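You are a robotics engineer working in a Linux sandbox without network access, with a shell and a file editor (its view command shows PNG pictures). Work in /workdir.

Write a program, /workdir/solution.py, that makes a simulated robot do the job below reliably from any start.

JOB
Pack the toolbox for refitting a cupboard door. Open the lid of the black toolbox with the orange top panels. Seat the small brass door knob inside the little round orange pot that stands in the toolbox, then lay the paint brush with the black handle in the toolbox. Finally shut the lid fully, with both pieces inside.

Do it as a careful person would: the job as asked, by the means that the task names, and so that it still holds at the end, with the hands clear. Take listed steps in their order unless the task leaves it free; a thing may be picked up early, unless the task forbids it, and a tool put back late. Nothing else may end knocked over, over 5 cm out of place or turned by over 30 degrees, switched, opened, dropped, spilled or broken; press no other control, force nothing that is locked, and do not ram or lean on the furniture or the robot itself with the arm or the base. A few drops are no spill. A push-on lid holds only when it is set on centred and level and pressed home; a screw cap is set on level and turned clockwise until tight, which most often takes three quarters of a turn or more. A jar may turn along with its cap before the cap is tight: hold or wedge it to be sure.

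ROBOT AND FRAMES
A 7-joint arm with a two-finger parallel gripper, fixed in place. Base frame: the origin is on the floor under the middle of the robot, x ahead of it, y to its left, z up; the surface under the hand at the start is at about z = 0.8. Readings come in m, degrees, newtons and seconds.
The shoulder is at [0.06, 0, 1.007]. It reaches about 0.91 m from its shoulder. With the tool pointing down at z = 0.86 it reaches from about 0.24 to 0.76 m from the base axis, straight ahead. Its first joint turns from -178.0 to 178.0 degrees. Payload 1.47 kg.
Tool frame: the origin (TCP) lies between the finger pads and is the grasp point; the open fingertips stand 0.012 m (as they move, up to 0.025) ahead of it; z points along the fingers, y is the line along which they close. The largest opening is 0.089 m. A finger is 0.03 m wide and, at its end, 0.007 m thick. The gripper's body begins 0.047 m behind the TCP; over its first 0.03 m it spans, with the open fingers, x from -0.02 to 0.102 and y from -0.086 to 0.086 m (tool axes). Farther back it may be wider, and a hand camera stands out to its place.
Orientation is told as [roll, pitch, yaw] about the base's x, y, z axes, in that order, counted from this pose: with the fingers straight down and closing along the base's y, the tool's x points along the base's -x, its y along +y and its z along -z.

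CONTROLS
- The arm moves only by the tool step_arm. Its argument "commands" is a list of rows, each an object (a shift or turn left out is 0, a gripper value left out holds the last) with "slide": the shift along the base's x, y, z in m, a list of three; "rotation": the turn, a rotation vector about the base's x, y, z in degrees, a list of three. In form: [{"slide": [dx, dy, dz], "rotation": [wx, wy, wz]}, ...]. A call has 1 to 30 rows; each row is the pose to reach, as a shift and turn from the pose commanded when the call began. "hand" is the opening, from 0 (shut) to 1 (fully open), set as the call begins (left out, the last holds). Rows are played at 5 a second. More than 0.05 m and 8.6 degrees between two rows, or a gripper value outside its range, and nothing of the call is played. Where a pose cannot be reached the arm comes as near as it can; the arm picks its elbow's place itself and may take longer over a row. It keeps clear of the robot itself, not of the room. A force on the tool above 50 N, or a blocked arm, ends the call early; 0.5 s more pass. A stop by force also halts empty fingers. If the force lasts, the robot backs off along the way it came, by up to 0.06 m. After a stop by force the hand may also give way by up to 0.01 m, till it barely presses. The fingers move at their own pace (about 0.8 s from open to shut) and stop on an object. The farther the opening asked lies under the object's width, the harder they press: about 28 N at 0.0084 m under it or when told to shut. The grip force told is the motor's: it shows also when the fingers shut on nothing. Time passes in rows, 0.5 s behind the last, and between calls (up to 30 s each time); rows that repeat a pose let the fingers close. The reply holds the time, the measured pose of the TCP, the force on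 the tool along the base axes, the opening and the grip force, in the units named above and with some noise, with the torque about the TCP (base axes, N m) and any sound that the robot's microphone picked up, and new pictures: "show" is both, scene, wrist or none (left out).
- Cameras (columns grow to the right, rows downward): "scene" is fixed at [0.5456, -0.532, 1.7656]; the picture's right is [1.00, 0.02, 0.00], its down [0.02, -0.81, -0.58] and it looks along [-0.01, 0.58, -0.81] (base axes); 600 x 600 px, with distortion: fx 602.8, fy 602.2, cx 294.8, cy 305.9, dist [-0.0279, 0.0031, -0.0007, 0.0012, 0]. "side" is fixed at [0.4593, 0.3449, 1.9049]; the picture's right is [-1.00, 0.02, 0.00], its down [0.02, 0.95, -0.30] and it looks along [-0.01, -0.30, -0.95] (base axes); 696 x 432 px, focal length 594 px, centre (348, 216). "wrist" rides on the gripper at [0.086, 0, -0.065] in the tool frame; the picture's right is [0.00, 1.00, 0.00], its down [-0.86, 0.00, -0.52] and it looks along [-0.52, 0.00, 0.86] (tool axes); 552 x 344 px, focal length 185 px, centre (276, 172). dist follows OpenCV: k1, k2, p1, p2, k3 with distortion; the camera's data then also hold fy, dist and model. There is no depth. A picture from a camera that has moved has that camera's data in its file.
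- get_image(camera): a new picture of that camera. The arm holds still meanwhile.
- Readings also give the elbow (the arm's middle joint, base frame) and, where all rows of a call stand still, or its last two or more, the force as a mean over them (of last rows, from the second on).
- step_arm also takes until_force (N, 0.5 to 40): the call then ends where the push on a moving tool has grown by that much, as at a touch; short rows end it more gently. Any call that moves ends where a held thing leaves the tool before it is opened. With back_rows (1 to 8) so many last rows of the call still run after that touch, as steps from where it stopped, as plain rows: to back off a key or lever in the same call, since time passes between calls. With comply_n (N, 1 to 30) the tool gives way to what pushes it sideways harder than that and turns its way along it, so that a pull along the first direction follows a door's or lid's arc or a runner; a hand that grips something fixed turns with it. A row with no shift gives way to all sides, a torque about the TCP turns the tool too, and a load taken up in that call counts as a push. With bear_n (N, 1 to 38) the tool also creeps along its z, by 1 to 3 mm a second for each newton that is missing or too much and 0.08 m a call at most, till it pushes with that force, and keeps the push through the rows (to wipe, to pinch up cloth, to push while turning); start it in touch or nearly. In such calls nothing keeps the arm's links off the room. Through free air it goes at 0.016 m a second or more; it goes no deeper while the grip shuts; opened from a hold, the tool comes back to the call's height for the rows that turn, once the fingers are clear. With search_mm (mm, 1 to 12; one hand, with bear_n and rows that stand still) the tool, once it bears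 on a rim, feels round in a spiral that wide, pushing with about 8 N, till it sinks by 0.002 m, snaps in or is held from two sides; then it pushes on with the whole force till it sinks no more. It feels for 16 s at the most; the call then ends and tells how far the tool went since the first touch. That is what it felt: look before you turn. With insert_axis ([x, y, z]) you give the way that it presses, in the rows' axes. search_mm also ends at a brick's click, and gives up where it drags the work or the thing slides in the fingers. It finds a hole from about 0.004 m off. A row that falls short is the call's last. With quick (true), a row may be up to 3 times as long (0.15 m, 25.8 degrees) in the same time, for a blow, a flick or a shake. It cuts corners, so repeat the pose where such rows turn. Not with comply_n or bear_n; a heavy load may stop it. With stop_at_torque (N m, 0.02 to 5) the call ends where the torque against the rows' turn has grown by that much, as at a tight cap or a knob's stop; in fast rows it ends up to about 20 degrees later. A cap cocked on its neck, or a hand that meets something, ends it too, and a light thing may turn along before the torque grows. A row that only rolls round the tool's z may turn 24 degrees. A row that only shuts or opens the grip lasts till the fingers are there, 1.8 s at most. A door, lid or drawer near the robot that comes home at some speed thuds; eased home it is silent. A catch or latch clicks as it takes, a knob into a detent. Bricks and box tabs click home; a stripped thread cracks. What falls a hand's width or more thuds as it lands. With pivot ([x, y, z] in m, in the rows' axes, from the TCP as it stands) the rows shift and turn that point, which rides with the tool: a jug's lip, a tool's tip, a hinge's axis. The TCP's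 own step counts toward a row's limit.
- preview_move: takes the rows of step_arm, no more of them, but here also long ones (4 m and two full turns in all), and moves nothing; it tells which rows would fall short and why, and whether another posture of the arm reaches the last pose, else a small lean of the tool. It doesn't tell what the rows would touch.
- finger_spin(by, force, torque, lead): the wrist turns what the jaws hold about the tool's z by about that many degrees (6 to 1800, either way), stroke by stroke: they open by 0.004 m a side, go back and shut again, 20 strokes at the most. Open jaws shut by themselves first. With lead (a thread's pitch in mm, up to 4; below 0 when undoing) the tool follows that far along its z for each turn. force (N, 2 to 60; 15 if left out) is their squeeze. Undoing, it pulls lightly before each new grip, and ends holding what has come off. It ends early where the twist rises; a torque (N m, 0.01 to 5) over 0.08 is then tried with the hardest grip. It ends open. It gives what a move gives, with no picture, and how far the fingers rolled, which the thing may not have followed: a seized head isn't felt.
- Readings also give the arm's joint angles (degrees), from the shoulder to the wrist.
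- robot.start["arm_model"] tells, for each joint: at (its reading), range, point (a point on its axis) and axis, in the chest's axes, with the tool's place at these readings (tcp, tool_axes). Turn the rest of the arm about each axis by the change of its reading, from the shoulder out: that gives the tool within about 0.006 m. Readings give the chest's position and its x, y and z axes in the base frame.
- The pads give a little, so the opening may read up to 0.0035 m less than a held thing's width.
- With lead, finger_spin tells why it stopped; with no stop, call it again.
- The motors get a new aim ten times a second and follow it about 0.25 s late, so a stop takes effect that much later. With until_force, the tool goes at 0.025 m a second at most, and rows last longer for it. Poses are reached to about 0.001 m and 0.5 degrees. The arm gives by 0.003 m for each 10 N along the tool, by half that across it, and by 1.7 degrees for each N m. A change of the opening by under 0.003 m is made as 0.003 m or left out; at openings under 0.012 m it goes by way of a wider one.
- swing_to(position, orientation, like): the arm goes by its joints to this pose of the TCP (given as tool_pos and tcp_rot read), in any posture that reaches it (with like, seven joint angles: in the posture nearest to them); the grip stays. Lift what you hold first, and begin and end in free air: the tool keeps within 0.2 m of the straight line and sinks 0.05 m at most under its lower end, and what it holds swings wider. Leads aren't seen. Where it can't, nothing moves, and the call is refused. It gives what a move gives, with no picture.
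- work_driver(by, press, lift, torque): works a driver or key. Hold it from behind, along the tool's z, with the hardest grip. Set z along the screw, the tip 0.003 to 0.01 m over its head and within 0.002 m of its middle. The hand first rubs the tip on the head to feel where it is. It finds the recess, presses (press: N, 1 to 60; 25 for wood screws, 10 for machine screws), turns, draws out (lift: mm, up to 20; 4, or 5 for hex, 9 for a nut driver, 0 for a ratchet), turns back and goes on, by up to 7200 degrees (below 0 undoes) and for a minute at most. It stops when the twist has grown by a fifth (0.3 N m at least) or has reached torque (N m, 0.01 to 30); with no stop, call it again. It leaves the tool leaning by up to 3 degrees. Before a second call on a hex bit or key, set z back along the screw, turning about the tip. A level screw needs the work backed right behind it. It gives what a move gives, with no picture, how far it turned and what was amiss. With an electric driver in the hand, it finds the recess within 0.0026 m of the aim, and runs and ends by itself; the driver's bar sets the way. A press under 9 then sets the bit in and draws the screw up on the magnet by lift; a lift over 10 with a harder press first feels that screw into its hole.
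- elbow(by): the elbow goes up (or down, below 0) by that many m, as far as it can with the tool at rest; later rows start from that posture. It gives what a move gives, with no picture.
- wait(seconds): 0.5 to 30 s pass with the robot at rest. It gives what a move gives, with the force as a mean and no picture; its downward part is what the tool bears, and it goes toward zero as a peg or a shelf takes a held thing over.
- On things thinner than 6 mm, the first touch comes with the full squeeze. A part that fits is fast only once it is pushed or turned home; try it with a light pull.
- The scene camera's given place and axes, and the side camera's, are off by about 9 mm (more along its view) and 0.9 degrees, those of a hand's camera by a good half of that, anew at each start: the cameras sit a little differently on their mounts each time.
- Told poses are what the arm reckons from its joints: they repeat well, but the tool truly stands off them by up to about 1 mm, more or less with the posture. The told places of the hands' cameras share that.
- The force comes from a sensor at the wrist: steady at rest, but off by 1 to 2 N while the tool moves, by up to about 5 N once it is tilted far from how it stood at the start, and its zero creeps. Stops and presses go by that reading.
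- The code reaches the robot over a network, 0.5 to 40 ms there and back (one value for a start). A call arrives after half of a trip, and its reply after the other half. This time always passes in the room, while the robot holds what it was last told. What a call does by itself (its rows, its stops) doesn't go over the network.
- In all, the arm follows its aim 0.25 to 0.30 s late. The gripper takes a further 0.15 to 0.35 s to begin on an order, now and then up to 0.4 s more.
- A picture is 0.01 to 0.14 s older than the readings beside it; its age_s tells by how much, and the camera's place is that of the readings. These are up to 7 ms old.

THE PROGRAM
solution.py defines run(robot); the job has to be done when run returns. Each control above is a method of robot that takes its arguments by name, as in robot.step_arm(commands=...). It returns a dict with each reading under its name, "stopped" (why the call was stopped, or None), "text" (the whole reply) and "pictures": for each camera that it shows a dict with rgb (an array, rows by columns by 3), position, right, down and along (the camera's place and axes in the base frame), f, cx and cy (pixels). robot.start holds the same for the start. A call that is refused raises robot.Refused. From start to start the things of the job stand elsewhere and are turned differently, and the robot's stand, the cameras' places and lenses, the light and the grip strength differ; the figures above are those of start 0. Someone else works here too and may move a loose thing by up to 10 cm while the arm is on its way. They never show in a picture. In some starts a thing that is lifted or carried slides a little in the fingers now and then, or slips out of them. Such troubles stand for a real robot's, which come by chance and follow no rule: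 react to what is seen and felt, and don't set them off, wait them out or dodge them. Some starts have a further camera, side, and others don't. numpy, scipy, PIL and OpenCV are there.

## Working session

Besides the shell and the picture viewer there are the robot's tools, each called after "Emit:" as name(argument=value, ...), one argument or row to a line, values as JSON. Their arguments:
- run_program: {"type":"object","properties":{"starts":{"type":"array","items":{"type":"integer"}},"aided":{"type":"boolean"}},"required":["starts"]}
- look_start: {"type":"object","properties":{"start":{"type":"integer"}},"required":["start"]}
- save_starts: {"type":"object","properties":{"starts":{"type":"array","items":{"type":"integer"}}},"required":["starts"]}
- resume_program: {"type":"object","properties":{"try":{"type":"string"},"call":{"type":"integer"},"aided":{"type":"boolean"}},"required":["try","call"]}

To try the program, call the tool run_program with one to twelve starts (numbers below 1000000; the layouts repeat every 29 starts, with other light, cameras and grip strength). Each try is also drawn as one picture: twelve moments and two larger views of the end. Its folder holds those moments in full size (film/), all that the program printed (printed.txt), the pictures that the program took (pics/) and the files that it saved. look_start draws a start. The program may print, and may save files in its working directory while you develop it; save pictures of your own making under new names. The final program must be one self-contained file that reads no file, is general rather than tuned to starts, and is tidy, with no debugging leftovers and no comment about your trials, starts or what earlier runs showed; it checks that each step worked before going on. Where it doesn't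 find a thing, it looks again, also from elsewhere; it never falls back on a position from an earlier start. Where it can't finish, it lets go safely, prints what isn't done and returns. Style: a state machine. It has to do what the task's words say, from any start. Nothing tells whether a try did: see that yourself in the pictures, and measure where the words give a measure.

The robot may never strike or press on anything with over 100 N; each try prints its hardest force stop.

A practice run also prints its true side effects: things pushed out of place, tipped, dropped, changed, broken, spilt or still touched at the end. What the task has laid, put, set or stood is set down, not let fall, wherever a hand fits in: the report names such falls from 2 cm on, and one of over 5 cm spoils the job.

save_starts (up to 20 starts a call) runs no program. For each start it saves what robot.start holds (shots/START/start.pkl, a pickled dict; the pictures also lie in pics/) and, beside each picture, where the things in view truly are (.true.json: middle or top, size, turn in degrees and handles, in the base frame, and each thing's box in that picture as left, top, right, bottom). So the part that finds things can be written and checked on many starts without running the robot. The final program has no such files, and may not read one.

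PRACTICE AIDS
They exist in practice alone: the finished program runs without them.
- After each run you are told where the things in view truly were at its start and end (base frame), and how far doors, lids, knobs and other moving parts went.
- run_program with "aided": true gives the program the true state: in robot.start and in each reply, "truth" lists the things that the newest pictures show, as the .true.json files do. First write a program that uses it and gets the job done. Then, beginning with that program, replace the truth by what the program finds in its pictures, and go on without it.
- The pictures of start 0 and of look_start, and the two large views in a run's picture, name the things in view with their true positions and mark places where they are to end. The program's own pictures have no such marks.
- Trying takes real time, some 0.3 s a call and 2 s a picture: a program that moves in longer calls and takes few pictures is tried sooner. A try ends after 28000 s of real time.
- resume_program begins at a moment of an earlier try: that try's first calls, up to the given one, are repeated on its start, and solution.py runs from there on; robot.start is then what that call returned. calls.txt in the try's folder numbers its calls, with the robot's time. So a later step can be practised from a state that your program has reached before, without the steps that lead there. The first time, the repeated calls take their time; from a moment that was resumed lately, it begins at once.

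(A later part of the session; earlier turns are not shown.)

```bash
cd /workdir/my; cat src/a_head.py src/b_world.py
```

```text
"""Packs the toolbox: lid open, brass knob into the orange pot, black brush into the box, lid shut."""
import copy
from collections import Counter

import cv2
import numpy as np
from scipy import ndimage, sparse
from scipy.optimize import least_squares
from scipy.sparse.csgraph import dijkstra
from scipy.spatial.transform import Rotation

BENCH = 0.8
UP = np.array([0.0, 0.0, 1.0])
FULL_OPENING = 0.089
rad = np.radians


class Setback(Exception):
    """A step did not work out; the state machine decides what to try next."""


# ---------------------------------------------------------------- geometry

def unit(v):
    v = np.asarray(v, float)
    return v / np.maximum(np.linalg.norm(v, axis=-1, keepdims=True), 1e-12)


def level(angle):
    """Horizontal unit vectors with the given headings."""
    return np.stack([np.cos(angle), np.sin(angle), np.zeros_like(angle)], -1)


def turn(axis, angle):
    """Rotation matrices about the given axes; broadcasts."""
    vector = np.asarray(axis, float) * np.asarray(angle, float)[..., None]
    return Rotation.from_rotvec(vector.reshape(-1, 3)).as_matrix().reshape(vector.shape + (3,))


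def turn_between(target, source):
    """Rotation vectors that take the source frames to the target frames."""
    m = target @ np.swapaxes(source, -1, -2)
    v = 0.5 * np.stack([m[..., 2, 1] - m[..., 1, 2], m[..., 0, 2] - m[..., 2, 0], m[..., 1, 0] - m[..., 0, 1]], -1)
    sine = np.linalg.norm(v, axis=-1, keepdims=True)
    cosine = (np.trace(m, axis1=-2, axis2=-1)[..., None] - 1) / 2
    return v * np.arctan2(sine, cosine) / np.maximum(sine, 1e-9)


def turn_about_up(target, source):
    m = target @ source.T
    return np.arctan2(m[1, 0] - m[0, 1], m[0, 0] + m[1, 1])


def hand_frame(heading, pitch=0.0, roll=0.0):
    """Tool axes with the camera towards heading; pitch leans the fingers that way, roll across it."""
    heading, pitch, roll = np.broadcast_arrays(heading, pitch, roll)
    return turn(UP, heading) @ turn([1, 0, 0], roll) @ turn([0, -1, 0], pitch) @ np.diag([1.0, -1.0, -1.0])


def apply(frames, vectors):
    return (frames @ np.asarray(vectors, float)[..., None])[..., 0]


def place_points(poses, points):
    """Points of a thing's own frame, for each of its poses (x, y, yaw)."""
    return np.swapaxes(turn(UP, poses[:, 2]) @ points.T, 1, 2) + (poses * [1, 1, 0])[:, None]


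def wrap(angle):
    return (angle + np.pi) % (2 * np.pi) - np.pi


def combinations(*values):
    return [v.ravel() for v in np.meshgrid(*values, indexing="ij")]


def rings(*profile):
    """Points on a solid of revolution about z, given as (radius, height) pairs."""
    return np.vstack([r * level(rad(np.arange(0, 360, 15.0))) + z * UP for r, z in profile])


def block_distance(*excess):
    """Signed distance to a block, from how far a point lies outside it along each axis."""
    outside = np.sqrt(sum(np.maximum(e, 0) ** 2 for e in excess))
    return outside + np.minimum(np.maximum.reduce(excess), 0)


def segment_distance(points, a, b):
    offset, along = points - a[:, None], (b - a)[:, None]
    t = np.clip((offset * along).sum(-1) / (along * along).sum(-1), 0, 1)
    return np.linalg.norm(offset - t[..., None] * along, axis=-1)


# ---------------------------------------------------------------- the arm's model

SHOULDER = np.array([0.06, 0.0, 1.007])
POLE = np.array([-0.11, 0.17])
JOINT_LOW = rad([-172, -113, -172, 30, -172, -92, -172])
JOINT_HIGH = rad([172, 115, 172, 172, 172, 170, 172])
JOINT_OFFSETS = np.array([[0, 0, 0], [0, 0, 0], [0, 0, .293], [.0525, 0, 0], [-.0775, 0, .3425], [0, 0, 0],
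                          [-.076, 0, .097]])
FLANGE_TO_TCP = 0.1498
LINK_BALLS = {
    1: [(0, .06, .07, .058), (0, .02, .13, .055), (0, 0, .19, .052)],
    2: [(0, 0, -.06, .052), (.0525, 0, 0, .054)],
    3: [(0, -.07, 0, .054), (-.04, -.07, .045, .052), (-.0775, -.045, .085, .052), (-.0775, 0, .1, .05),
        (-.0775, 0, .15, .048), (-.0775, 0, .19, .046)],
    4: [(0, -.01, -.125, .04), (0, -.04, -.09, .034), (0, -.055, -.05, .036), (0, -.045, 0, .048)],
    5: [(0, 0, 0, .048), (0, .035, 0, .05), (-.04, .01, 0, .048), (-.076, 0, 0, .046), (-.035, .015, .035, .046),
        (-.076, 0, .05, .042), (-.076, 0, .09, .042)]}
ARM_BALLS = sum(map(len, LINK_BALLS.values()))
PALM_BALLS = [(.004, .027, -.07, .027), (.004, -.027, -.07, .027), (.004, 0, -.07, .027), (0, .016, -.115, .037),
              (0, -.016, -.115, .037), (-.038, 0, -.1, .025), (.087, 0, -.082, .028), (.055, 0, -.11, .016),
              (0, 0, -.165, .04)]
CAMERA_PLACE = np.array([0.086, 0.0, -0.065])
CAMERA_LEAN = rad(31)


def fingertip(opening):
    """How far the fingertips stand ahead of the TCP."""
    return -0.030 + np.sqrt(0.055 ** 2 - (opening / 2 - 0.009) ** 2)


def knuckle(opening):
    return opening / 2 + 0.051 - 0.16 * max(opening - 0.04, 0), fingertip(opening) - 0.068 - 0.2 * max(opening - 0.04, 0)


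def hand_balls(opening, load=None):
    """Balls (x, y, z, radius) in the tool frame that fill the palm, the finger links, the pads and the load."""
    tip, half = fingertip(opening), opening / 2
    out, back = knuckle(opening)
    balls = list(PALM_BALLS)
    for side in (1, -1):
        balls += [(0, side * (out - .008), back - .004, .009), (0, side * (half + .012), tip - .046, .014)]
    for side, x in zip(*combinations([1, -1], [1, -1])):
        balls += [(x * .012, side * (half + .0035), tip - .004, .004), (x * .009, side * (half + .0065), tip - .02, .007)]
    return np.array(balls) if load is None else np.vstack([balls, load])


def forward(q):
    """Joint origins, link frames, TCP and tool axes for joint angles q of shape (..., 7)."""
    q = np.asarray(q, float)
    frame = np.broadcast_to(np.eye(3), q.shape[:-1] + (3, 3))
    place = np.broadcast_to(SHOULDER, q.shape[:-1] + (3,))
    places, frames = [], []
    for i, offset in enumerate(JOINT_OFFSETS):
        x, y, z = frame[..., 0], frame[..., 1], frame[..., 2]
        place = place + offset[0] * x + offset[2] * z
        c, s = np.cos(q[..., i, None]), np.sin(q[..., i, None])
        frame = np.stack([c * x - s * z, y, c * z + s * x] if i % 2 else [c * x + s * y, c * y - s * x, z], -1)
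        places.append(place)
        frames.append(frame)
    return places, frames, place + FLANGE_TO_TCP * frame[..., 2], frame * [-1, -1, 1]


def inverse(q, place, axes, steps, keep_swivel=False):
    """Least joint motion from q to a tool pose, as the robot makes it; also tells where the pose is met."""
    for step in range(steps + 1):
        places, frames, tcp, tool = forward(q)
        error = np.concatenate([place - tcp, 0.3 * turn_between(axes, tool)], -1)
        if step == steps:
            break
        joint_axes = np.stack([f[..., 1 if i % 2 else 2] for i, f in enumerate(frames)], -2)
        rows = np.concatenate([np.cross(joint_axes, tcp[..., None, :] - np.stack(places, -2)), 0.3 * joint_axes], -1)
        if keep_swivel:
            rows[..., 2, :] = 0
        gram = np.swapaxes(rows, -1, -2) @ rows + 3e-5 * np.eye(6)
        change = (rows @ np.linalg.solve(gram, error[..., None]))[..., 0]
        q = q + change * np.minimum(1, 0.5 / np.maximum(np.abs(change).max(-1, keepdims=True), 1e-9))
        q[..., 3] = np.maximum(q[..., 3], rad(26))
    return q, np.linalg.norm(error, axis=-1) < 1e-3


def within_limits(q):
    return ((q > JOINT_LOW) & (q < JOINT_HIGH)).all(-1)


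def postures(place, axes, swivels=(0, 40, -40)):
    """Elbow-up joint solutions for tool poses; returns the pose each belongs to, and the solutions."""
    index, flip, swivel = combinations(np.arange(len(place)), [1, -1], rad(swivels))
    along = axes[index, :, 2]
    flange = place[index] - 0.2468 * along - SHOULDER
    inward = unit(0.15 * UP - flange * [1, 1, 0] - 0.5 * flange * UP)
    wrist = flange + 0.076 * flip[:, None] * unit(inward - along * (inward * along).sum(-1, keepdims=True))
    near = np.linalg.norm(wrist, axis=1) < 0.67
    index, flip, swivel, wrist = index[near], flip[near], swivel[near], wrist[near]
    span, upper, fore = np.clip(np.linalg.norm(wrist, axis=1), 0.1, 0.64), 0.2977, 0.3512
    q = np.zeros((len(index), 7))
    q[:, 3] = np.arccos((span ** 2 - upper ** 2 - fore ** 2) / (2 * upper * fore)) + rad(22.9)
    q[:, 1] = (np.arctan2(np.hypot(wrist[:, 0], wrist[:, 1]), wrist[:, 2]) - rad(10.2)
               - np.arccos(np.clip((span ** 2 + upper ** 2 - fore ** 2) / (2 * span * upper), -1, 1)))
    q[:, 2] = swivel
    reached = forward(q)[0][4] - SHOULDER
    q[:, 0] = np.arctan2(wrist[:, 1], wrist[:, 0]) - np.arctan2(reached[:, 1], reached[:, 0])
    m = np.swapaxes(forward(q)[1][3], -1, -2) @ (axes[index] * [-1, -1, 1])
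    q[:, 4] = np.arctan2(flip * m[:, 1, 2], flip * m[:, 0, 2])
    q[:, 5] = flip * np.arccos(np.clip(m[:, 2, 2], -1, 1))
    q[:, 6] = np.arctan2(flip * m[:, 2, 1], -flip * m[:, 2, 0])
    q, met = inverse(q, place[index], axes[index], 9, keep_swivel=True)
    q = wrap(q)
    good = met & within_limits(q)
    return index[good], q[good]


def ball_centres(q, tool_balls):
    places, frames, tcp, tool = forward(q)
    parts = [(places[i], frames[i], np.array(balls)) for i, balls in LINK_BALLS.items()] + [(tcp, tool, tool_balls)]
    centres = [p[:, None] + np.swapaxes(f @ b[:, :3].T, 1, 2) for p, f, b in parts]
    return np.concatenate(centres, 1).astype("f4"), np.concatenate([b[:, 3] for _, _, b in parts]).astype("f4")


def own_room(centres, radii):
    """Least gap between the arm and itself, its stand and the camera pole."""
    x, y, z = np.moveaxis(centres, -1, 0)
    gap = (np.hypot(x - POLE[0], y - POLE[1]) - 0.05 - radii).min(1)
    outer = slice(15, ARM_BALLS + len(PALM_BALLS) + 4)
    column = np.sqrt((x - SHOULDER[0]) ** 2 + y ** 2 + np.maximum(z - SHOULDER[2], 0) ** 2) - 0.08 - radii
    gap = np.minimum(gap, column[:, 15:].min(1))
    for a, b, part in ((0, 3, outer), (8, 11, slice(ARM_BALLS, None))):
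        distance = segment_distance(centres[:, part], centres[:, a], centres[:, b]) - 0.068 - radii[part]
        gap = np.minimum(gap, distance.min(1))
    return gap


# ---------------------------------------------------------------- the toolbox and the room

HALF_LENGTH, HALF_WIDTH = 0.213, 0.113
FLOOR, RIM = BENCH + 0.006, BENCH + 0.115
HINGE = np.array([0.0, 0.114, BENCH + 0.117])
HANDLE = np.array([0.0, -0.144, 0.058])
HANDLE_THICKNESS = 0.016
LID_OPEN = rad(105)
PANEL_INNER, PANEL_OUTER, PANEL_HALF, PANEL_TOP, RIB_TOP, RIB_PITCH = 0.0809, 0.1895, 0.0746, 0.038, 0.0416, 0.04


class Toolbox:
    """Pose of the toolbox. Its x runs along the handle, its y towards the hinge; the lid's frame starts there."""

    def __init__(self, x, y, yaw, lid=0.0):
        self.centre, self.yaw, self.lid = np.array([x, y, 0.0]), yaw, lid
        self.axes = turn(UP, yaw)

    def pose(self):
        return np.array([self.centre[0], self.centre[1], self.yaw])

    def with_lid(self, lid):
        return Toolbox(*self.pose(), lid)

    def to_base(self, points):
        return self.centre + np.asarray(points, float) @ self.axes.T

    def to_local(self, points):
        return (points - self.centre) @ self.axes

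    def lid_axes(self):
        return self.axes @ turn([-1, 0, 0], self.lid)

    def on_lid(self, points):
        return self.to_base(HINGE) + apply(self.lid_axes(), points)

    def footprint_distance(self, points):
        local = np.abs(self.to_local(points))
        return block_distance(local[..., 0] - HALF_LENGTH, local[..., 1] - HALF_WIDTH)

    def distances(self, points):
        """Distances of points to the walls and lid, and to the handle."""
        x, y, z = np.moveaxis(self.to_local(points).astype("f4"), -1, 0)
        x = np.abs(x)
        ring = np.abs(block_distance(x - HALF_LENGTH + 0.007, np.abs(y) - HALF_WIDTH + 0.007)) - 0.007
        y, height = y - float(HINGE[1]), z - float(HINGE[2])
        c, s = float(np.cos(self.lid)), float(np.sin(self.lid))
        across, above = c * y - s * height + 0.114, s * y + c * height
        slab = block_distance(x - 0.21, np.abs(across) - 0.11, np.abs(above - 0.017) - 0.017)
        panels = block_distance(np.abs(x - 0.135) - 0.055, np.abs(across) - PANEL_HALF, np.abs(above - 0.03) - 0.012)
        handle = block_distance(x - 0.066, np.abs(across + 0.03) - 0.006, np.abs(above - 0.045) - 0.019)
        return np.minimum(block_distance(ring, z - RIM), np.minimum(slab, panels)), handle


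CELL = 0.008
GRID_X, GRID_Y = np.meshgrid(np.arange(-0.5, 1.16, CELL), np.arange(-1.1, 1.1, CELL))
GRID = np.stack([GRID_X, GRID_Y, np.full_like(GRID_X, BENCH)], -1)
GRID_RADIUS = np.hypot(GRID_X - SHOULDER[0], GRID_Y)
LEVELS = BENCH + CELL * np.arange(46)
LOW_THINGS, TALLEST = BENCH + 0.028, BENCH + 0.22


def cell_of(points):
    rows = np.clip(np.rint((points[..., 1] - GRID_Y[0, 0]) / CELL), 0, GRID_X.shape[0] - 1)
    columns = np.clip(np.rint((points[..., 0] - GRID_X[0, 0]) / CELL), 0, GRID_X.shape[1] - 1)
    return rows.astype(int), columns.astype(int)


def distance_map(points, busy=False):
    """Distance of each grid cell from these points and from the busy cells."""
    busy = np.zeros(GRID_X.shape, bool) | busy
    busy[cell_of(points)] = True
    return ndimage.distance_transform_edt(~busy) * CELL


def read_map(image, points):
    cells = (points - GRID[0, 0]) / CELL
    return ndimage.map_coordinates(image, [cells[..., 1], cells[..., 0]], order=1, mode="nearest")


class Room:
    """What the arm must keep clear of: the bench, a height map of the things on it, and the toolbox.

    The pot and the box's other contents are kept in the box's frame.
    """

    def __init__(self):
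        self.box, self.pot, self.contents = None, None, []
        self.set_heights(np.where(GRID_RADIUS > 0.24, TALLEST, BENCH))

    def set_heights(self, heights):
        self.heights = heights
        solid = (LEVELS <= heights[..., None]) & (heights[..., None] > LOW_THINGS)
        self.field = (ndimage.distance_transform_edt(~solid) * CELL - CELL / 2).astype("f4")

    def with_box(self, box):
        room = copy.copy(self)
        room.box = box
        return room

    def without(self, points, reach):
        """A copy of the room with nothing mapped within reach of these points."""
        room = copy.copy(self)
        room.set_heights(np.where(distance_map(points) < reach, BENCH, self.heights))
        return room

    def contents_distance(self, local):
        """Distances of rows of points, in the box's frame, to the things that lie in the box."""
        distance = np.ones(local.shape[:-1])
        for a, b, radius, top in self.contents:
            distance = np.minimum(distance, block_distance(segment_distance(local, a[None], b[None]) - radius,
                                                           local[..., 2] - top))
        return distance

    def spare(self, centres, radii, arm_balls, box=None, close=False, on_handle=False):
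        """Room to spare for rows of balls (the arm's, the hand's, then a load's), beyond a safety margin.

        box: the toolbox as it will then stand, if not as it does now.
        close: for close work, where the hand, whose place is known best, needs less room to spare than the arm.
        on_handle: the fingers may touch the handle.
        """
        palm, fingers, pads = arm_balls, arm_balls + len(PALM_BALLS), arm_balls + len(PALM_BALLS) + 4
        margin, weight = np.zeros(len(radii), "f4"), np.ones(len(radii), "f4")
        margin[:palm], margin[palm:fingers], margin[fingers:pads] = 0.01, 0.003, 0.001
        if close:
            weight[palm:], weight[fingers:], weight[pads:] = 2, 3, 6
        z = centres[..., 2]
        layer = np.clip(np.rint((z - BENCH) / CELL), 0, len(LEVELS) - 1).astype(int)
        distance = self.field[cell_of(centres) + (layer,)] + np.maximum(z - LEVELS[-1], 0)
        low = fingers if close else len(radii)
        distance[:, :low] = np.minimum(distance[:, :low], z[:, :low] - BENCH - 0.012)
        box = box or self.box
        if box is not None:
            body, handle = box.distances(centres)
            if on_handle:
                handle[:, fingers:] = 1
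            else:
                body[:, palm:] = np.minimum(body[:, palm:], self.contents_distance(box.to_local(centres[:, palm:])))
            distance = np.minimum(distance, np.minimum(body, handle))
        return ((distance - radii - margin) * weight).min(1)

    def hand_gap(self, place, axes, opening, load=None, **options):
        balls = hand_balls(opening, load)
        return self.spare(place[:, None] + np.swapaxes(axes @ balls[:, :3].T, 1, 2), balls[:, 3], 0, **options)

    def gap(self, q, opening, load=None, **options):
        """Room to spare for each posture of the arm; load holds the balls of a held thing in the tool frame."""
        centres, radii = ball_centres(q, hand_balls(opening, load))
        return np.minimum(self.spare(centres, radii, ARM_BALLS, **options), own_room(centres, radii))


# ---------------------------------------------------------------- planning

JOINT_WEIGHTS = np.array([1.0, 1.0, 0.6, 0.8, 0.5, 0.5, 0.25])


def strain(q):
    """Cost of postures near joint limits, a straight elbow or a straight wrist."""
    slack = np.minimum(q - JOINT_LOW, JOINT_HIGH - q)
    return (np.maximum(0.35 - slack, 0) ** 2).sum(-1) * 8 + 0.5 * np.maximum(0.25 - np.abs(q[..., 5]), 0)


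def motions(room, stations, cost, now=None, keep=800, enough=0.02, swivels=(0, 40, -40)):
    """Tests several tool paths, and finds the best posture for each one that the arm can follow.

    stations: one (places, axes, gap arguments) for each pose along the paths, the hardest end first.
    Returns a list of (index of the path, postures along it, cost), cheapest first.
    """
    hopeful = np.argsort(cost)
    for place, axes, arguments in stations:
        if len(hopeful):
            hopeful = hopeful[room.hand_gap(place[hopeful], axes[hopeful], **arguments) > 0]
    hopeful = hopeful[np.linalg.norm(stations[0][0][hopeful] - 0.2468 * stations[0][1][hopeful, :, 2] - SHOULDER, axis=1) < 0.73]
    hopeful = hopeful[:3 * keep]
    if not len(hopeful):
        return []
    index, q = postures(stations[0][0][hopeful], stations[0][1][hopeful], swivels)
    index = hopeful[index]
    least, worst, track = np.full(len(q), enough), np.zeros(len(q)), q[:, None][:, :0]
    for count, (place, axes, arguments) in enumerate(stations):
        if not len(index):
            return []
        q, met = inverse(q, place[index], axes[index], 4 if count else 0)
        least = np.minimum(least, room.gap(q, **arguments))
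        worst = np.maximum(worst, strain(q))
        track = np.concatenate([track, q[:, None]], 1)
        total = cost[index] + worst + 1.2 * (1 - least / enough) ** 2 + 0.15 * np.abs(track[:, 0, 2])
        if now is not None:
            total += 0.1 * np.linalg.norm((q - now) * JOINT_WEIGHTS, axis=1)
        order = np.argsort(total)
        order = order[(met & within_limits(q) & (least > 0))[order]][:keep if count else 3 * keep]
        index, q, least, worst, track, total = (a[order] for a in (index, q, least, worst, track, total))
    return [(index[i], track[i], total[i]) for i in np.sort(np.unique(index, return_index=True)[1])]


def route(room, start, goal, opening, load):
    """Joint waypoints from start to goal whose straight connections stay clear, or None."""
    wanted = 0.025
    end_gaps = room.gap(np.array([start, goal]), opening, load)

    def length(a, b):
        return np.linalg.norm((a - b) * JOINT_WEIGHTS, axis=-1)

    def spare(q):
        need = np.minimum(end_gaps[0] - 0.002 + 0.05 * length(q, start), end_gaps[1] - 0.002 + 0.05 * length(q, goal))
        return room.gap(q, opening, load) - np.minimum(need, wanted)

    def open_between(a, b):
        a, b = np.broadcast_arrays(a, b)
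        free = np.ones(len(a), bool)
        count = int(length(a, b).max() / 0.05) + 2
        for fractions in np.array_split(np.random.default_rng(0).permutation(np.linspace(0, 1, count)), 4):
            if free.any() and len(fractions):
                q = a[free, None] + fractions[:, None] * (b - a)[free, None]
                free[free] = spare(q.reshape(-1, 7)).reshape(len(q), -1).min(1) > 0
        return free

    if open_between(start[None], goal[None])[0]:
        return [goal]
    rng = np.random.default_rng(1)
    for spread in (0.6, 1.0, 1.6):
        nodes = start + rng.uniform(-0.2, 1.2, (900, 1)).clip(0, 1) * (goal - start)
        nodes += spread * rng.uniform(0.3, 1, (900, 1)) * (
            rng.normal(size=(900, 7)) * rad([22, 22, 12, 25, 20, 25, 25]) - rad([0, 18, 0, 0, 0, 0, 0]))
        nodes = nodes[within_limits(nodes)]
        nodes = nodes[spare(nodes) > 0.005]
        nodes = nodes[np.argsort(length(nodes, start) + length(nodes, goal))][:300]
        if not len(nodes):
            continue
        first, last = open_between(start[None], nodes), open_between(nodes, goal[None])
        if (first & last).any():
            return [nodes[first & last][0], goal]
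        if first.any() and last.any():
            a, b = (rng.choice(nodes[side], 400) for side in (first, last))
            total = np.where(open_between(a, b), length(start, a) + length(a, b) + length(b, goal), np.inf)
            if np.isfinite(total.min()):
                return [a[total.argmin()], b[total.argmin()], goal]
    return None
```

```bash
cd /workdir/my; cat src/c_arm.py src/d_box.py
```

```text
# ---------------------------------------------------------------- pictures

class View:
    """A picture from the hand camera, with the camera's pose corrected by its measured mounting error."""

    def __init__(self, picture, reading):
        self.rgb = np.asarray(picture["rgb"]).astype("f4")
        self.told_place = np.array(picture["position"], float)
        u, _, v = np.linalg.svd(np.column_stack([picture[k] for k in ("right", "down", "along")]))
        self.told_axes = u @ v
        self.focal = picture["f"]
        self.middle = np.array([picture["cx"], picture["cy"]], float) - 0.5
        self.mount(np.zeros(6))
        self.visible = self.past_the_hand(reading)

    def mount(self, error):
        self.place = self.told_place + self.told_axes @ error[:3]
        self.axes = self.told_axes @ Rotation.from_rotvec(error[3:]).as_matrix()

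    def project(self, points):
        local = (points - self.place) @ self.axes
        return self.middle + self.focal * local[..., :2] / np.maximum(local[..., 2:], 1e-3)

    def past_the_hand(self, reading):
        """Mask of the pixels that the gripper does not cover."""
        opening, axes = max(reading["width"], 0), tool_axes(reading)
        tip, (out, back) = fingertip(opening), knuckle(opening)
        mask = np.ones(self.rgb.shape[:2], "u1")
        finger = [(x, opening / 2 + y, tip - z) for x, y, z in zip(*combinations([-.016, .016], [0, .012], [0, .04]))]
        link = [(x, y, z) for x in (-.012, .012) for y, z in ((opening / 2, tip - .035), (out + .002, back + .004),
                                                               (opening / 2 + .02, tip - .035), (out, -.08), (0, -.05))]
        palm = list(zip(*combinations([-.02, .03], [-.052, .052], [-.046, -.08])))
        for part in (finger, link, palm):
            for side in (1, -1):
                pixels = self.project(reading["tool_pos"] + (np.array(part) * [1, side, 1]) @ axes.T)
                cv2.fillConvexPoly(mask, cv2.convexHull(pixels.clip(-3000, 3000).astype("i4")), 0)
        return cv2.erode(mask, np.ones((15, 15), "u1"))

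    def without(self, corners):
        """A copy of the view in which the convex solid with these corners is masked out."""
        view, depth = copy.copy(self), (corners - self.place) @ self.axes[:, 2]
        view.visible = self.visible.copy()
        if (depth > 0.02).sum() > 2:
            outline = self.project(corners[depth > 0.02]).clip(-3000, 3000).astype("i4")
            cv2.fillConvexPoly(view.visible, cv2.convexHull(outline), 0)
        return view

    def sample(self, points, image=None):
        """Values of the picture at a 2-D array of points in the room, and which of them are in view."""
        pixels = self.project(points).astype("f4")
        values = cv2.remap(self.rgb if image is None else image, pixels, None, cv2.INTER_LINEAR,
                           borderMode=cv2.BORDER_REPLICATE)
        return values, cv2.remap(self.visible, pixels, None, cv2.INTER_NEAREST) > 0


# ---------------------------------------------------------------- driving the arm

HAND_DOWN = np.diag([-1.0, 1.0, -1.0])


def tool_axes(reading):
    return Rotation.from_euler("xyz", reading["tcp_rot"], degrees=True).as_matrix() @ HAND_DOWN


class Arm:
    """The robot's controls in terms of absolute poses."""

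    def __init__(self, robot, room):
        self.robot, self.room = robot, room
        self.mount_error = np.zeros(6)
        self.load = None
        self.note(robot.start)

    def note(self, reading, aim=None):
        """Takes in a reply. The next rows count from the aim if the tool got there, else from where it is."""
        self.reading = reading
        self.q = rad(reading["joint angles"])
        self.opening = max(reading["width"], 0.0)
        self.tcp = np.array(reading["tool_pos"], float)
        self.stopped = reading.get("stopped")
        arrived = aim is not None and not self.stopped and np.linalg.norm(aim[0] - self.tcp) < 0.01
        self.place, self.axes = aim if arrived else (self.tcp, tool_axes(reading))
        return arrived

    def follow(self, poses, step=0.03, angle=7.0, **options):
        """Moves the tool straight from pose to pose; tells whether it arrived."""
        rows, (place, axes) = [], (self.place, self.axes)
        for goal, goal_axes in poses:
            spin = Rotation.from_matrix(goal_axes @ axes.T).as_rotvec()
            count = int(max(np.linalg.norm(goal - place) / step, np.linalg.norm(spin) / rad(angle)) + 0.999) or 1
            rows += [(place + t * (goal - place), turn(spin, t) @ axes) for t in np.arange(1, count + 1) / count]
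            place, axes = goal, goal_axes
        for first in range(0, len(rows), 30):
            part = rows[first:first + 30]
            commands = [{"slide": (p - self.place).tolist(),
                         "rotation": Rotation.from_matrix(a @ self.axes.T).as_rotvec(degrees=True).tolist()}
                        for p, a in part]
            if not self.note(self.robot.step_arm(commands=commands, **options), part[-1]):
                return False
        return True

    def move(self, place, axes=None, **options):
        return self.follow([(np.asarray(place, float), self.axes if axes is None else axes)], **options)

    def set_opening(self, opening):
        reading = self.robot.step_arm(commands=[{}], hand=float(np.clip(opening / FULL_OPENING, 0, 1)))
        self.note(reading, (self.place, self.axes))
        return self.opening

    def swing(self, goal):
        """One short move in joint space; where the robot refuses it, the tool is led along the same curve."""
        _, _, place, axes = forward(goal)
        orientation = Rotation.from_matrix(axes @ HAND_DOWN).as_euler("xyz", degrees=True)
        try:
            reading = self.robot.swing_to(position=place.tolist(), orientation=orientation.tolist(),
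                                          like=np.degrees(goal).tolist())
            self.note(reading, (place, axes))
        except self.robot.Refused:
            self.follow(zip(*forward(np.linspace(self.q, goal, 9)[1:])[2:]), step=0.045)
        if self.stopped:
            raise Setback("the arm was stopped on its way: %s" % self.stopped)

    def off_posture(self, q):
        centres, _ = ball_centres(np.array([q, self.q]), hand_balls(self.opening))
        return np.linalg.norm(centres[0] - centres[1], axis=1).max()

    def travel(self, goal):
        """Takes the arm to a posture along a clear route."""
        for _ in range(4):
            waypoints = route(self.room, self.q, goal, self.opening, self.load)
            if waypoints is None:
                raise Setback("no clear route for the arm")
            legs, last = [], self.q
            for point in waypoints:
                count = int(np.max(np.abs(point - last) / rad([45, 35, 45, 45, 60, 50, 100]))) + 1
                legs += list(np.linspace(last, point, count + 1)[1:])
                last = point
            for leg in legs:
                self.swing(leg)
                if self.off_posture(leg) > 0.07:
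                    break
            else:
                return
        raise Setback("the arm did not take the planned posture")

    def photo(self):
        view = View(self.robot.get_image(camera="wrist")["pictures"]["wrist"], self.reading)
        view.mount(self.mount_error)
        return view

    def look(self, target, distance, headings=range(0, 360, 30), surface=np.eye(3)):
        """Takes a picture of a point from about that distance, with open fingers.

        surface holds the axes of the face to look down on; the headings, in degrees, count from its x.
        """
        heading, pitch, roll, scale = combinations(rad(headings), rad([-30, -15, 0, 15, 30, 45]), rad([0, -20, 20]), [1, 1.3])
        sight = surface @ hand_frame(heading, pitch, roll)
        axes = sight @ turn([0, 1, 0], CAMERA_LEAN - rad(15))
        camera = target - distance * scale[:, None] * sight[..., 2]
        cost = 3 * (1 + sight[..., 2] @ surface[:, 2]) + scale
        rays = np.linspace(0.1, 1, 25)[:, None, None] * (camera - target)
        cost += 3 * ((self.room.box.distances(target + rays)[0] < 0.02) & (rays @ surface[:, 2] > 0.05)).any(0)
        stations = [(camera - apply(axes, CAMERA_PLACE), axes, {"opening": FULL_OPENING, "load": self.load})]
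        found = motions(self.room, stations, cost, self.q, enough=0.05, swivels=(0,))
        if not found:
            raise Setback("no pose to look from")
        self.travel(found[0][1][0])
        if self.load is None and self.opening < FULL_OPENING - 0.005:
            self.set_opening(FULL_OPENING)
        return self.photo()


# ---------------------------------------------------------------- finding the toolbox

def warmth(rgb):
    """How orange a colour is, whatever its brightness."""
    return (rgb[..., 0] - rgb[..., 2]) / (rgb.sum(-1) + 40)


def patch(centre, reach, step):
    """A square grid of level points about a centre."""
    x, y = np.meshgrid(*[np.arange(-reach, reach + step / 2, step)] * 2)
    return np.stack([x, y, 0 * x], -1) + centre


def mosaic(views, points):
    """Colours at a grid of points: the median over the views that show them, NaN where none does."""
    colours, seen = (np.array(a) for a in zip(*[view.sample(points) for view in views]))
    colours = np.sort(np.where(seen[..., None], colours, np.nan), axis=0)
    count = seen.sum(0)[None, ..., None]
    return sum(np.take_along_axis(colours, np.maximum(count - k, 0) // 2, 0)[0] for k in (0, 1)) / 2


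def lid_samples():
    """Points in the lid's frame on the orange panels and on the dark top around them."""
    x, y = combinations([-.175, -.135, -.095, .095, .135, .175], [-.06, -.02, .02, .06])
    on = np.stack([x, y - HINGE[1], np.full_like(x, PANEL_TOP)], -1)
    x, y = np.hstack([combinations([-.175, -.135, -.095, .095, .135, .175], [-.09, .09]),
                      combinations([-.203, -.066, .066, .203], [-.06, 0, .06])])
    return on, np.stack([x, y - HINGE[1], np.full_like(x, PANEL_TOP - 0.003)], -1)


def search_panels(views, box):
    """Rough pose of the toolbox near this one, where its panels fall best on orange; None if they do not show."""
    shifts = np.arange(-0.12, 0.121, 0.008)
    poses = box.pose() + np.column_stack(combinations(shifts, shifts, rad(np.arange(-30, 31, 3))))
    means = []
    for samples in lid_samples():
        points = place_points(poses, box.to_local(box.on_lid(samples)))
        total, count = 0.0, 4.0
        for view in views:
            values, seen = view.sample(points, np.minimum(warmth(view.rgb), 0.25))
            total, count = total + (values * seen).sum(1), count + seen.sum(1)
        means.append(total / count)
    contrast = means[0] - means[1]
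    return Toolbox(*poses[contrast.argmax()], box.lid) if contrast.max() > 0.08 else None


def find_shut_box(views):
    """Rough pose of the shut toolbox anywhere in the views, up to a half turn; None if it is not there."""
    points = GRID + (HINGE[2] + PANEL_TOP - BENCH) * UP
    orange = np.nan_to_num(warmth(mosaic(views, points))).clip(0, 0.25).astype("f4")
    best = (0.0, None)
    for yaw in rad(np.arange(0, 180, 4)):
        x, y, _ = np.moveaxis(np.abs(patch(0, 0.24, CELL) @ turn(UP, yaw)), -1, 0)
        panel = (x > PANEL_INNER) & (x < PANEL_OUTER) & (y < PANEL_HALF)
        rest = (x < 0.21) & (y < 0.11) & ~panel
        score = cv2.filter2D(orange, -1, panel / panel.sum() - rest / rest.sum())
        if score.max() > best[0]:
            best = (score.max(), Toolbox(*points.reshape(-1, 3)[score.argmax(), :2], yaw))
    return best[1] if best[0] > 0.09 else None


def panel_marks():
    """Points on the panels' edges and ribs in the lid's frame, with the line's direction and outward normal."""
    marks = []
    for side in (1, -1):
        for x in side * np.linspace(PANEL_INNER + 0.018, PANEL_OUTER - 0.018, 6):
            marks += [(x, y, RIB_TOP, 1, 0, 0, 0, 0, 0) for y in (-RIB_PITCH, 0, RIB_PITCH)]
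            marks += [(x, s * PANEL_HALF, PANEL_TOP, 1, 0, 0, 0, s, 0) for s in (1, -1)]
        for y in (-0.061, -0.052, -0.026, -0.014, 0.014, 0.026, 0.052, 0.061):
            marks += [(side * x, y, PANEL_TOP, 0, 1, 0, side * s, 0, 0) for x, s in ((PANEL_INNER, -1), (PANEL_OUTER, 1))]
    marks = np.array(marks)
    return marks[:, :3] - [0, HINGE[1], 0], marks[:, 3:6], marks[:, 6:]


def measure_marks(view, box, reach):
    """Where the panels' edges and ribs show in a view, searched within reach pixels of where they should."""
    local, along, outward = panel_marks()
    points = box.on_lid(local)
    pixels = view.project(points)
    tangent = unit(view.project(box.on_lid(local + 0.001 * along)) - pixels)
    normal = tangent[:, ::-1] * [-1, 1]
    is_rib = ~outward.any(1)
    normal[((view.project(box.on_lid(local + 0.001 * outward)) - pixels) * normal).sum(1) < 0] *= -1
    offsets = np.arange(-reach - 3, reach + 3.01, 0.25)
    zoom = np.clip(0.22 / np.abs((points - view.place) @ view.axes[:, 2]), 1, 3)[:, None]
    line = pixels[:, None] + offsets[:, None] * (zoom * normal)[:, None]
    red = sum(ndimage.map_coordinates(view.rgb[..., 0], np.moveaxis(line + k * tangent[:, None], -1, 0)[::-1], order=1)
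              for k in (-1, 0, 1)) / 3
    response = np.where(is_rib[:, None], 12 * ndimage.gaussian_filter1d(red, 6, order=2),
                        -ndimage.gaussian_filter1d(red, 3, order=1))
    peak = response[:, 12:-12].argmax(1) + 12
    before, top, after = (response[np.arange(len(peak)), peak + k] for k in (-1, 0, 1))
    offset = offsets[peak] + 0.125 * (before - after) / np.minimum(before - 2 * top + after, -1e-9)
    facing = unit(view.place - points) @ box.lid_axes()[:, 2] > 0.45
    good = view.sample(points[None])[1][0] & facing & (top > 2.5) & (np.abs(offset) < reach - 0.3)
    return local[good], (pixels + offset[:, None] * zoom * normal)[good], (normal / zoom)[good]


def fit_box(views, box, mount_error=None, free_lid=False):
    """Refines the box's pose on the panels' edges; given a mount error to start from, it refines that too.

    Returns the box (None if too few edges fit) and the mount error.
    """
    start = np.concatenate([box.pose(), [box.lid], np.zeros(6) if mount_error is None else mount_error])
    free = np.array([True] * 3 + [free_lid] + [mount_error is not None] * 6)
    values = start.copy()

    def model(chosen):
        values[free] = chosen
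        if mount_error is not None:
            for view in views:
                view.mount(values[4:])
        return Toolbox(*values[:4])

    def misfit(chosen):
        trial = model(chosen)
        gaps = [((view.project(trial.on_lid(local)) - pixels) * normal).sum(1)
                for view, (local, pixels, normal) in zip(views, marks)]
        return np.concatenate(gaps + [5 * (values - start)])

    for reach in (7, 5, 3, 2):
        marks = [measure_marks(view, model(values[free]), reach) for view in views]
        result = least_squares(misfit, values[free], loss="cauchy", f_scale=0.15 * reach, x_scale=1e-3, max_nfev=15)
        box = model(result.x)
    fitting = (np.abs(result.fun[:-len(start)]) < 0.7).sum()
    return (box if fitting >= 30 and fitting > 0.6 * len(result.fun) else None), values[4:]


def lid_in_place(view, box):
    """Whether a close view shows the panels within a few mm of where this pose of the box puts them."""
    local, pixels, normal = measure_marks(view, box, 7)
    near = np.abs(((view.project(box.on_lid(local)) - pixels) * normal).sum(1)) < 4.5
    return near.sum() >= 6 and near.mean() > 0.75


def facing_right_way(views, box, odds=1.0):
    """The panels look the same after a half turn; the handle, which lies towards the front, tells which way it is."""
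    x, y = np.meshgrid(np.linspace(-0.04, 0.04, 17), np.linspace(-0.014, 0.014, 15))
    strip = HANDLE + np.stack([x, y, 0 * x], -1)
    options, relief = [box, Toolbox(*box.pose() + [0, 0, np.pi])], [0.0, 0.0]
    for view in views:
        samples = [view.sample(option.on_lid(strip)) for option in options]
        if all(seen.all() for _, seen in samples):
            for i, (colours, _) in enumerate(samples):
                relief[i] += np.abs(np.diff(np.log(colours.mean((1, 2)) + 10))).sum()
    return options[int(relief[1] > odds * relief[0])]
```

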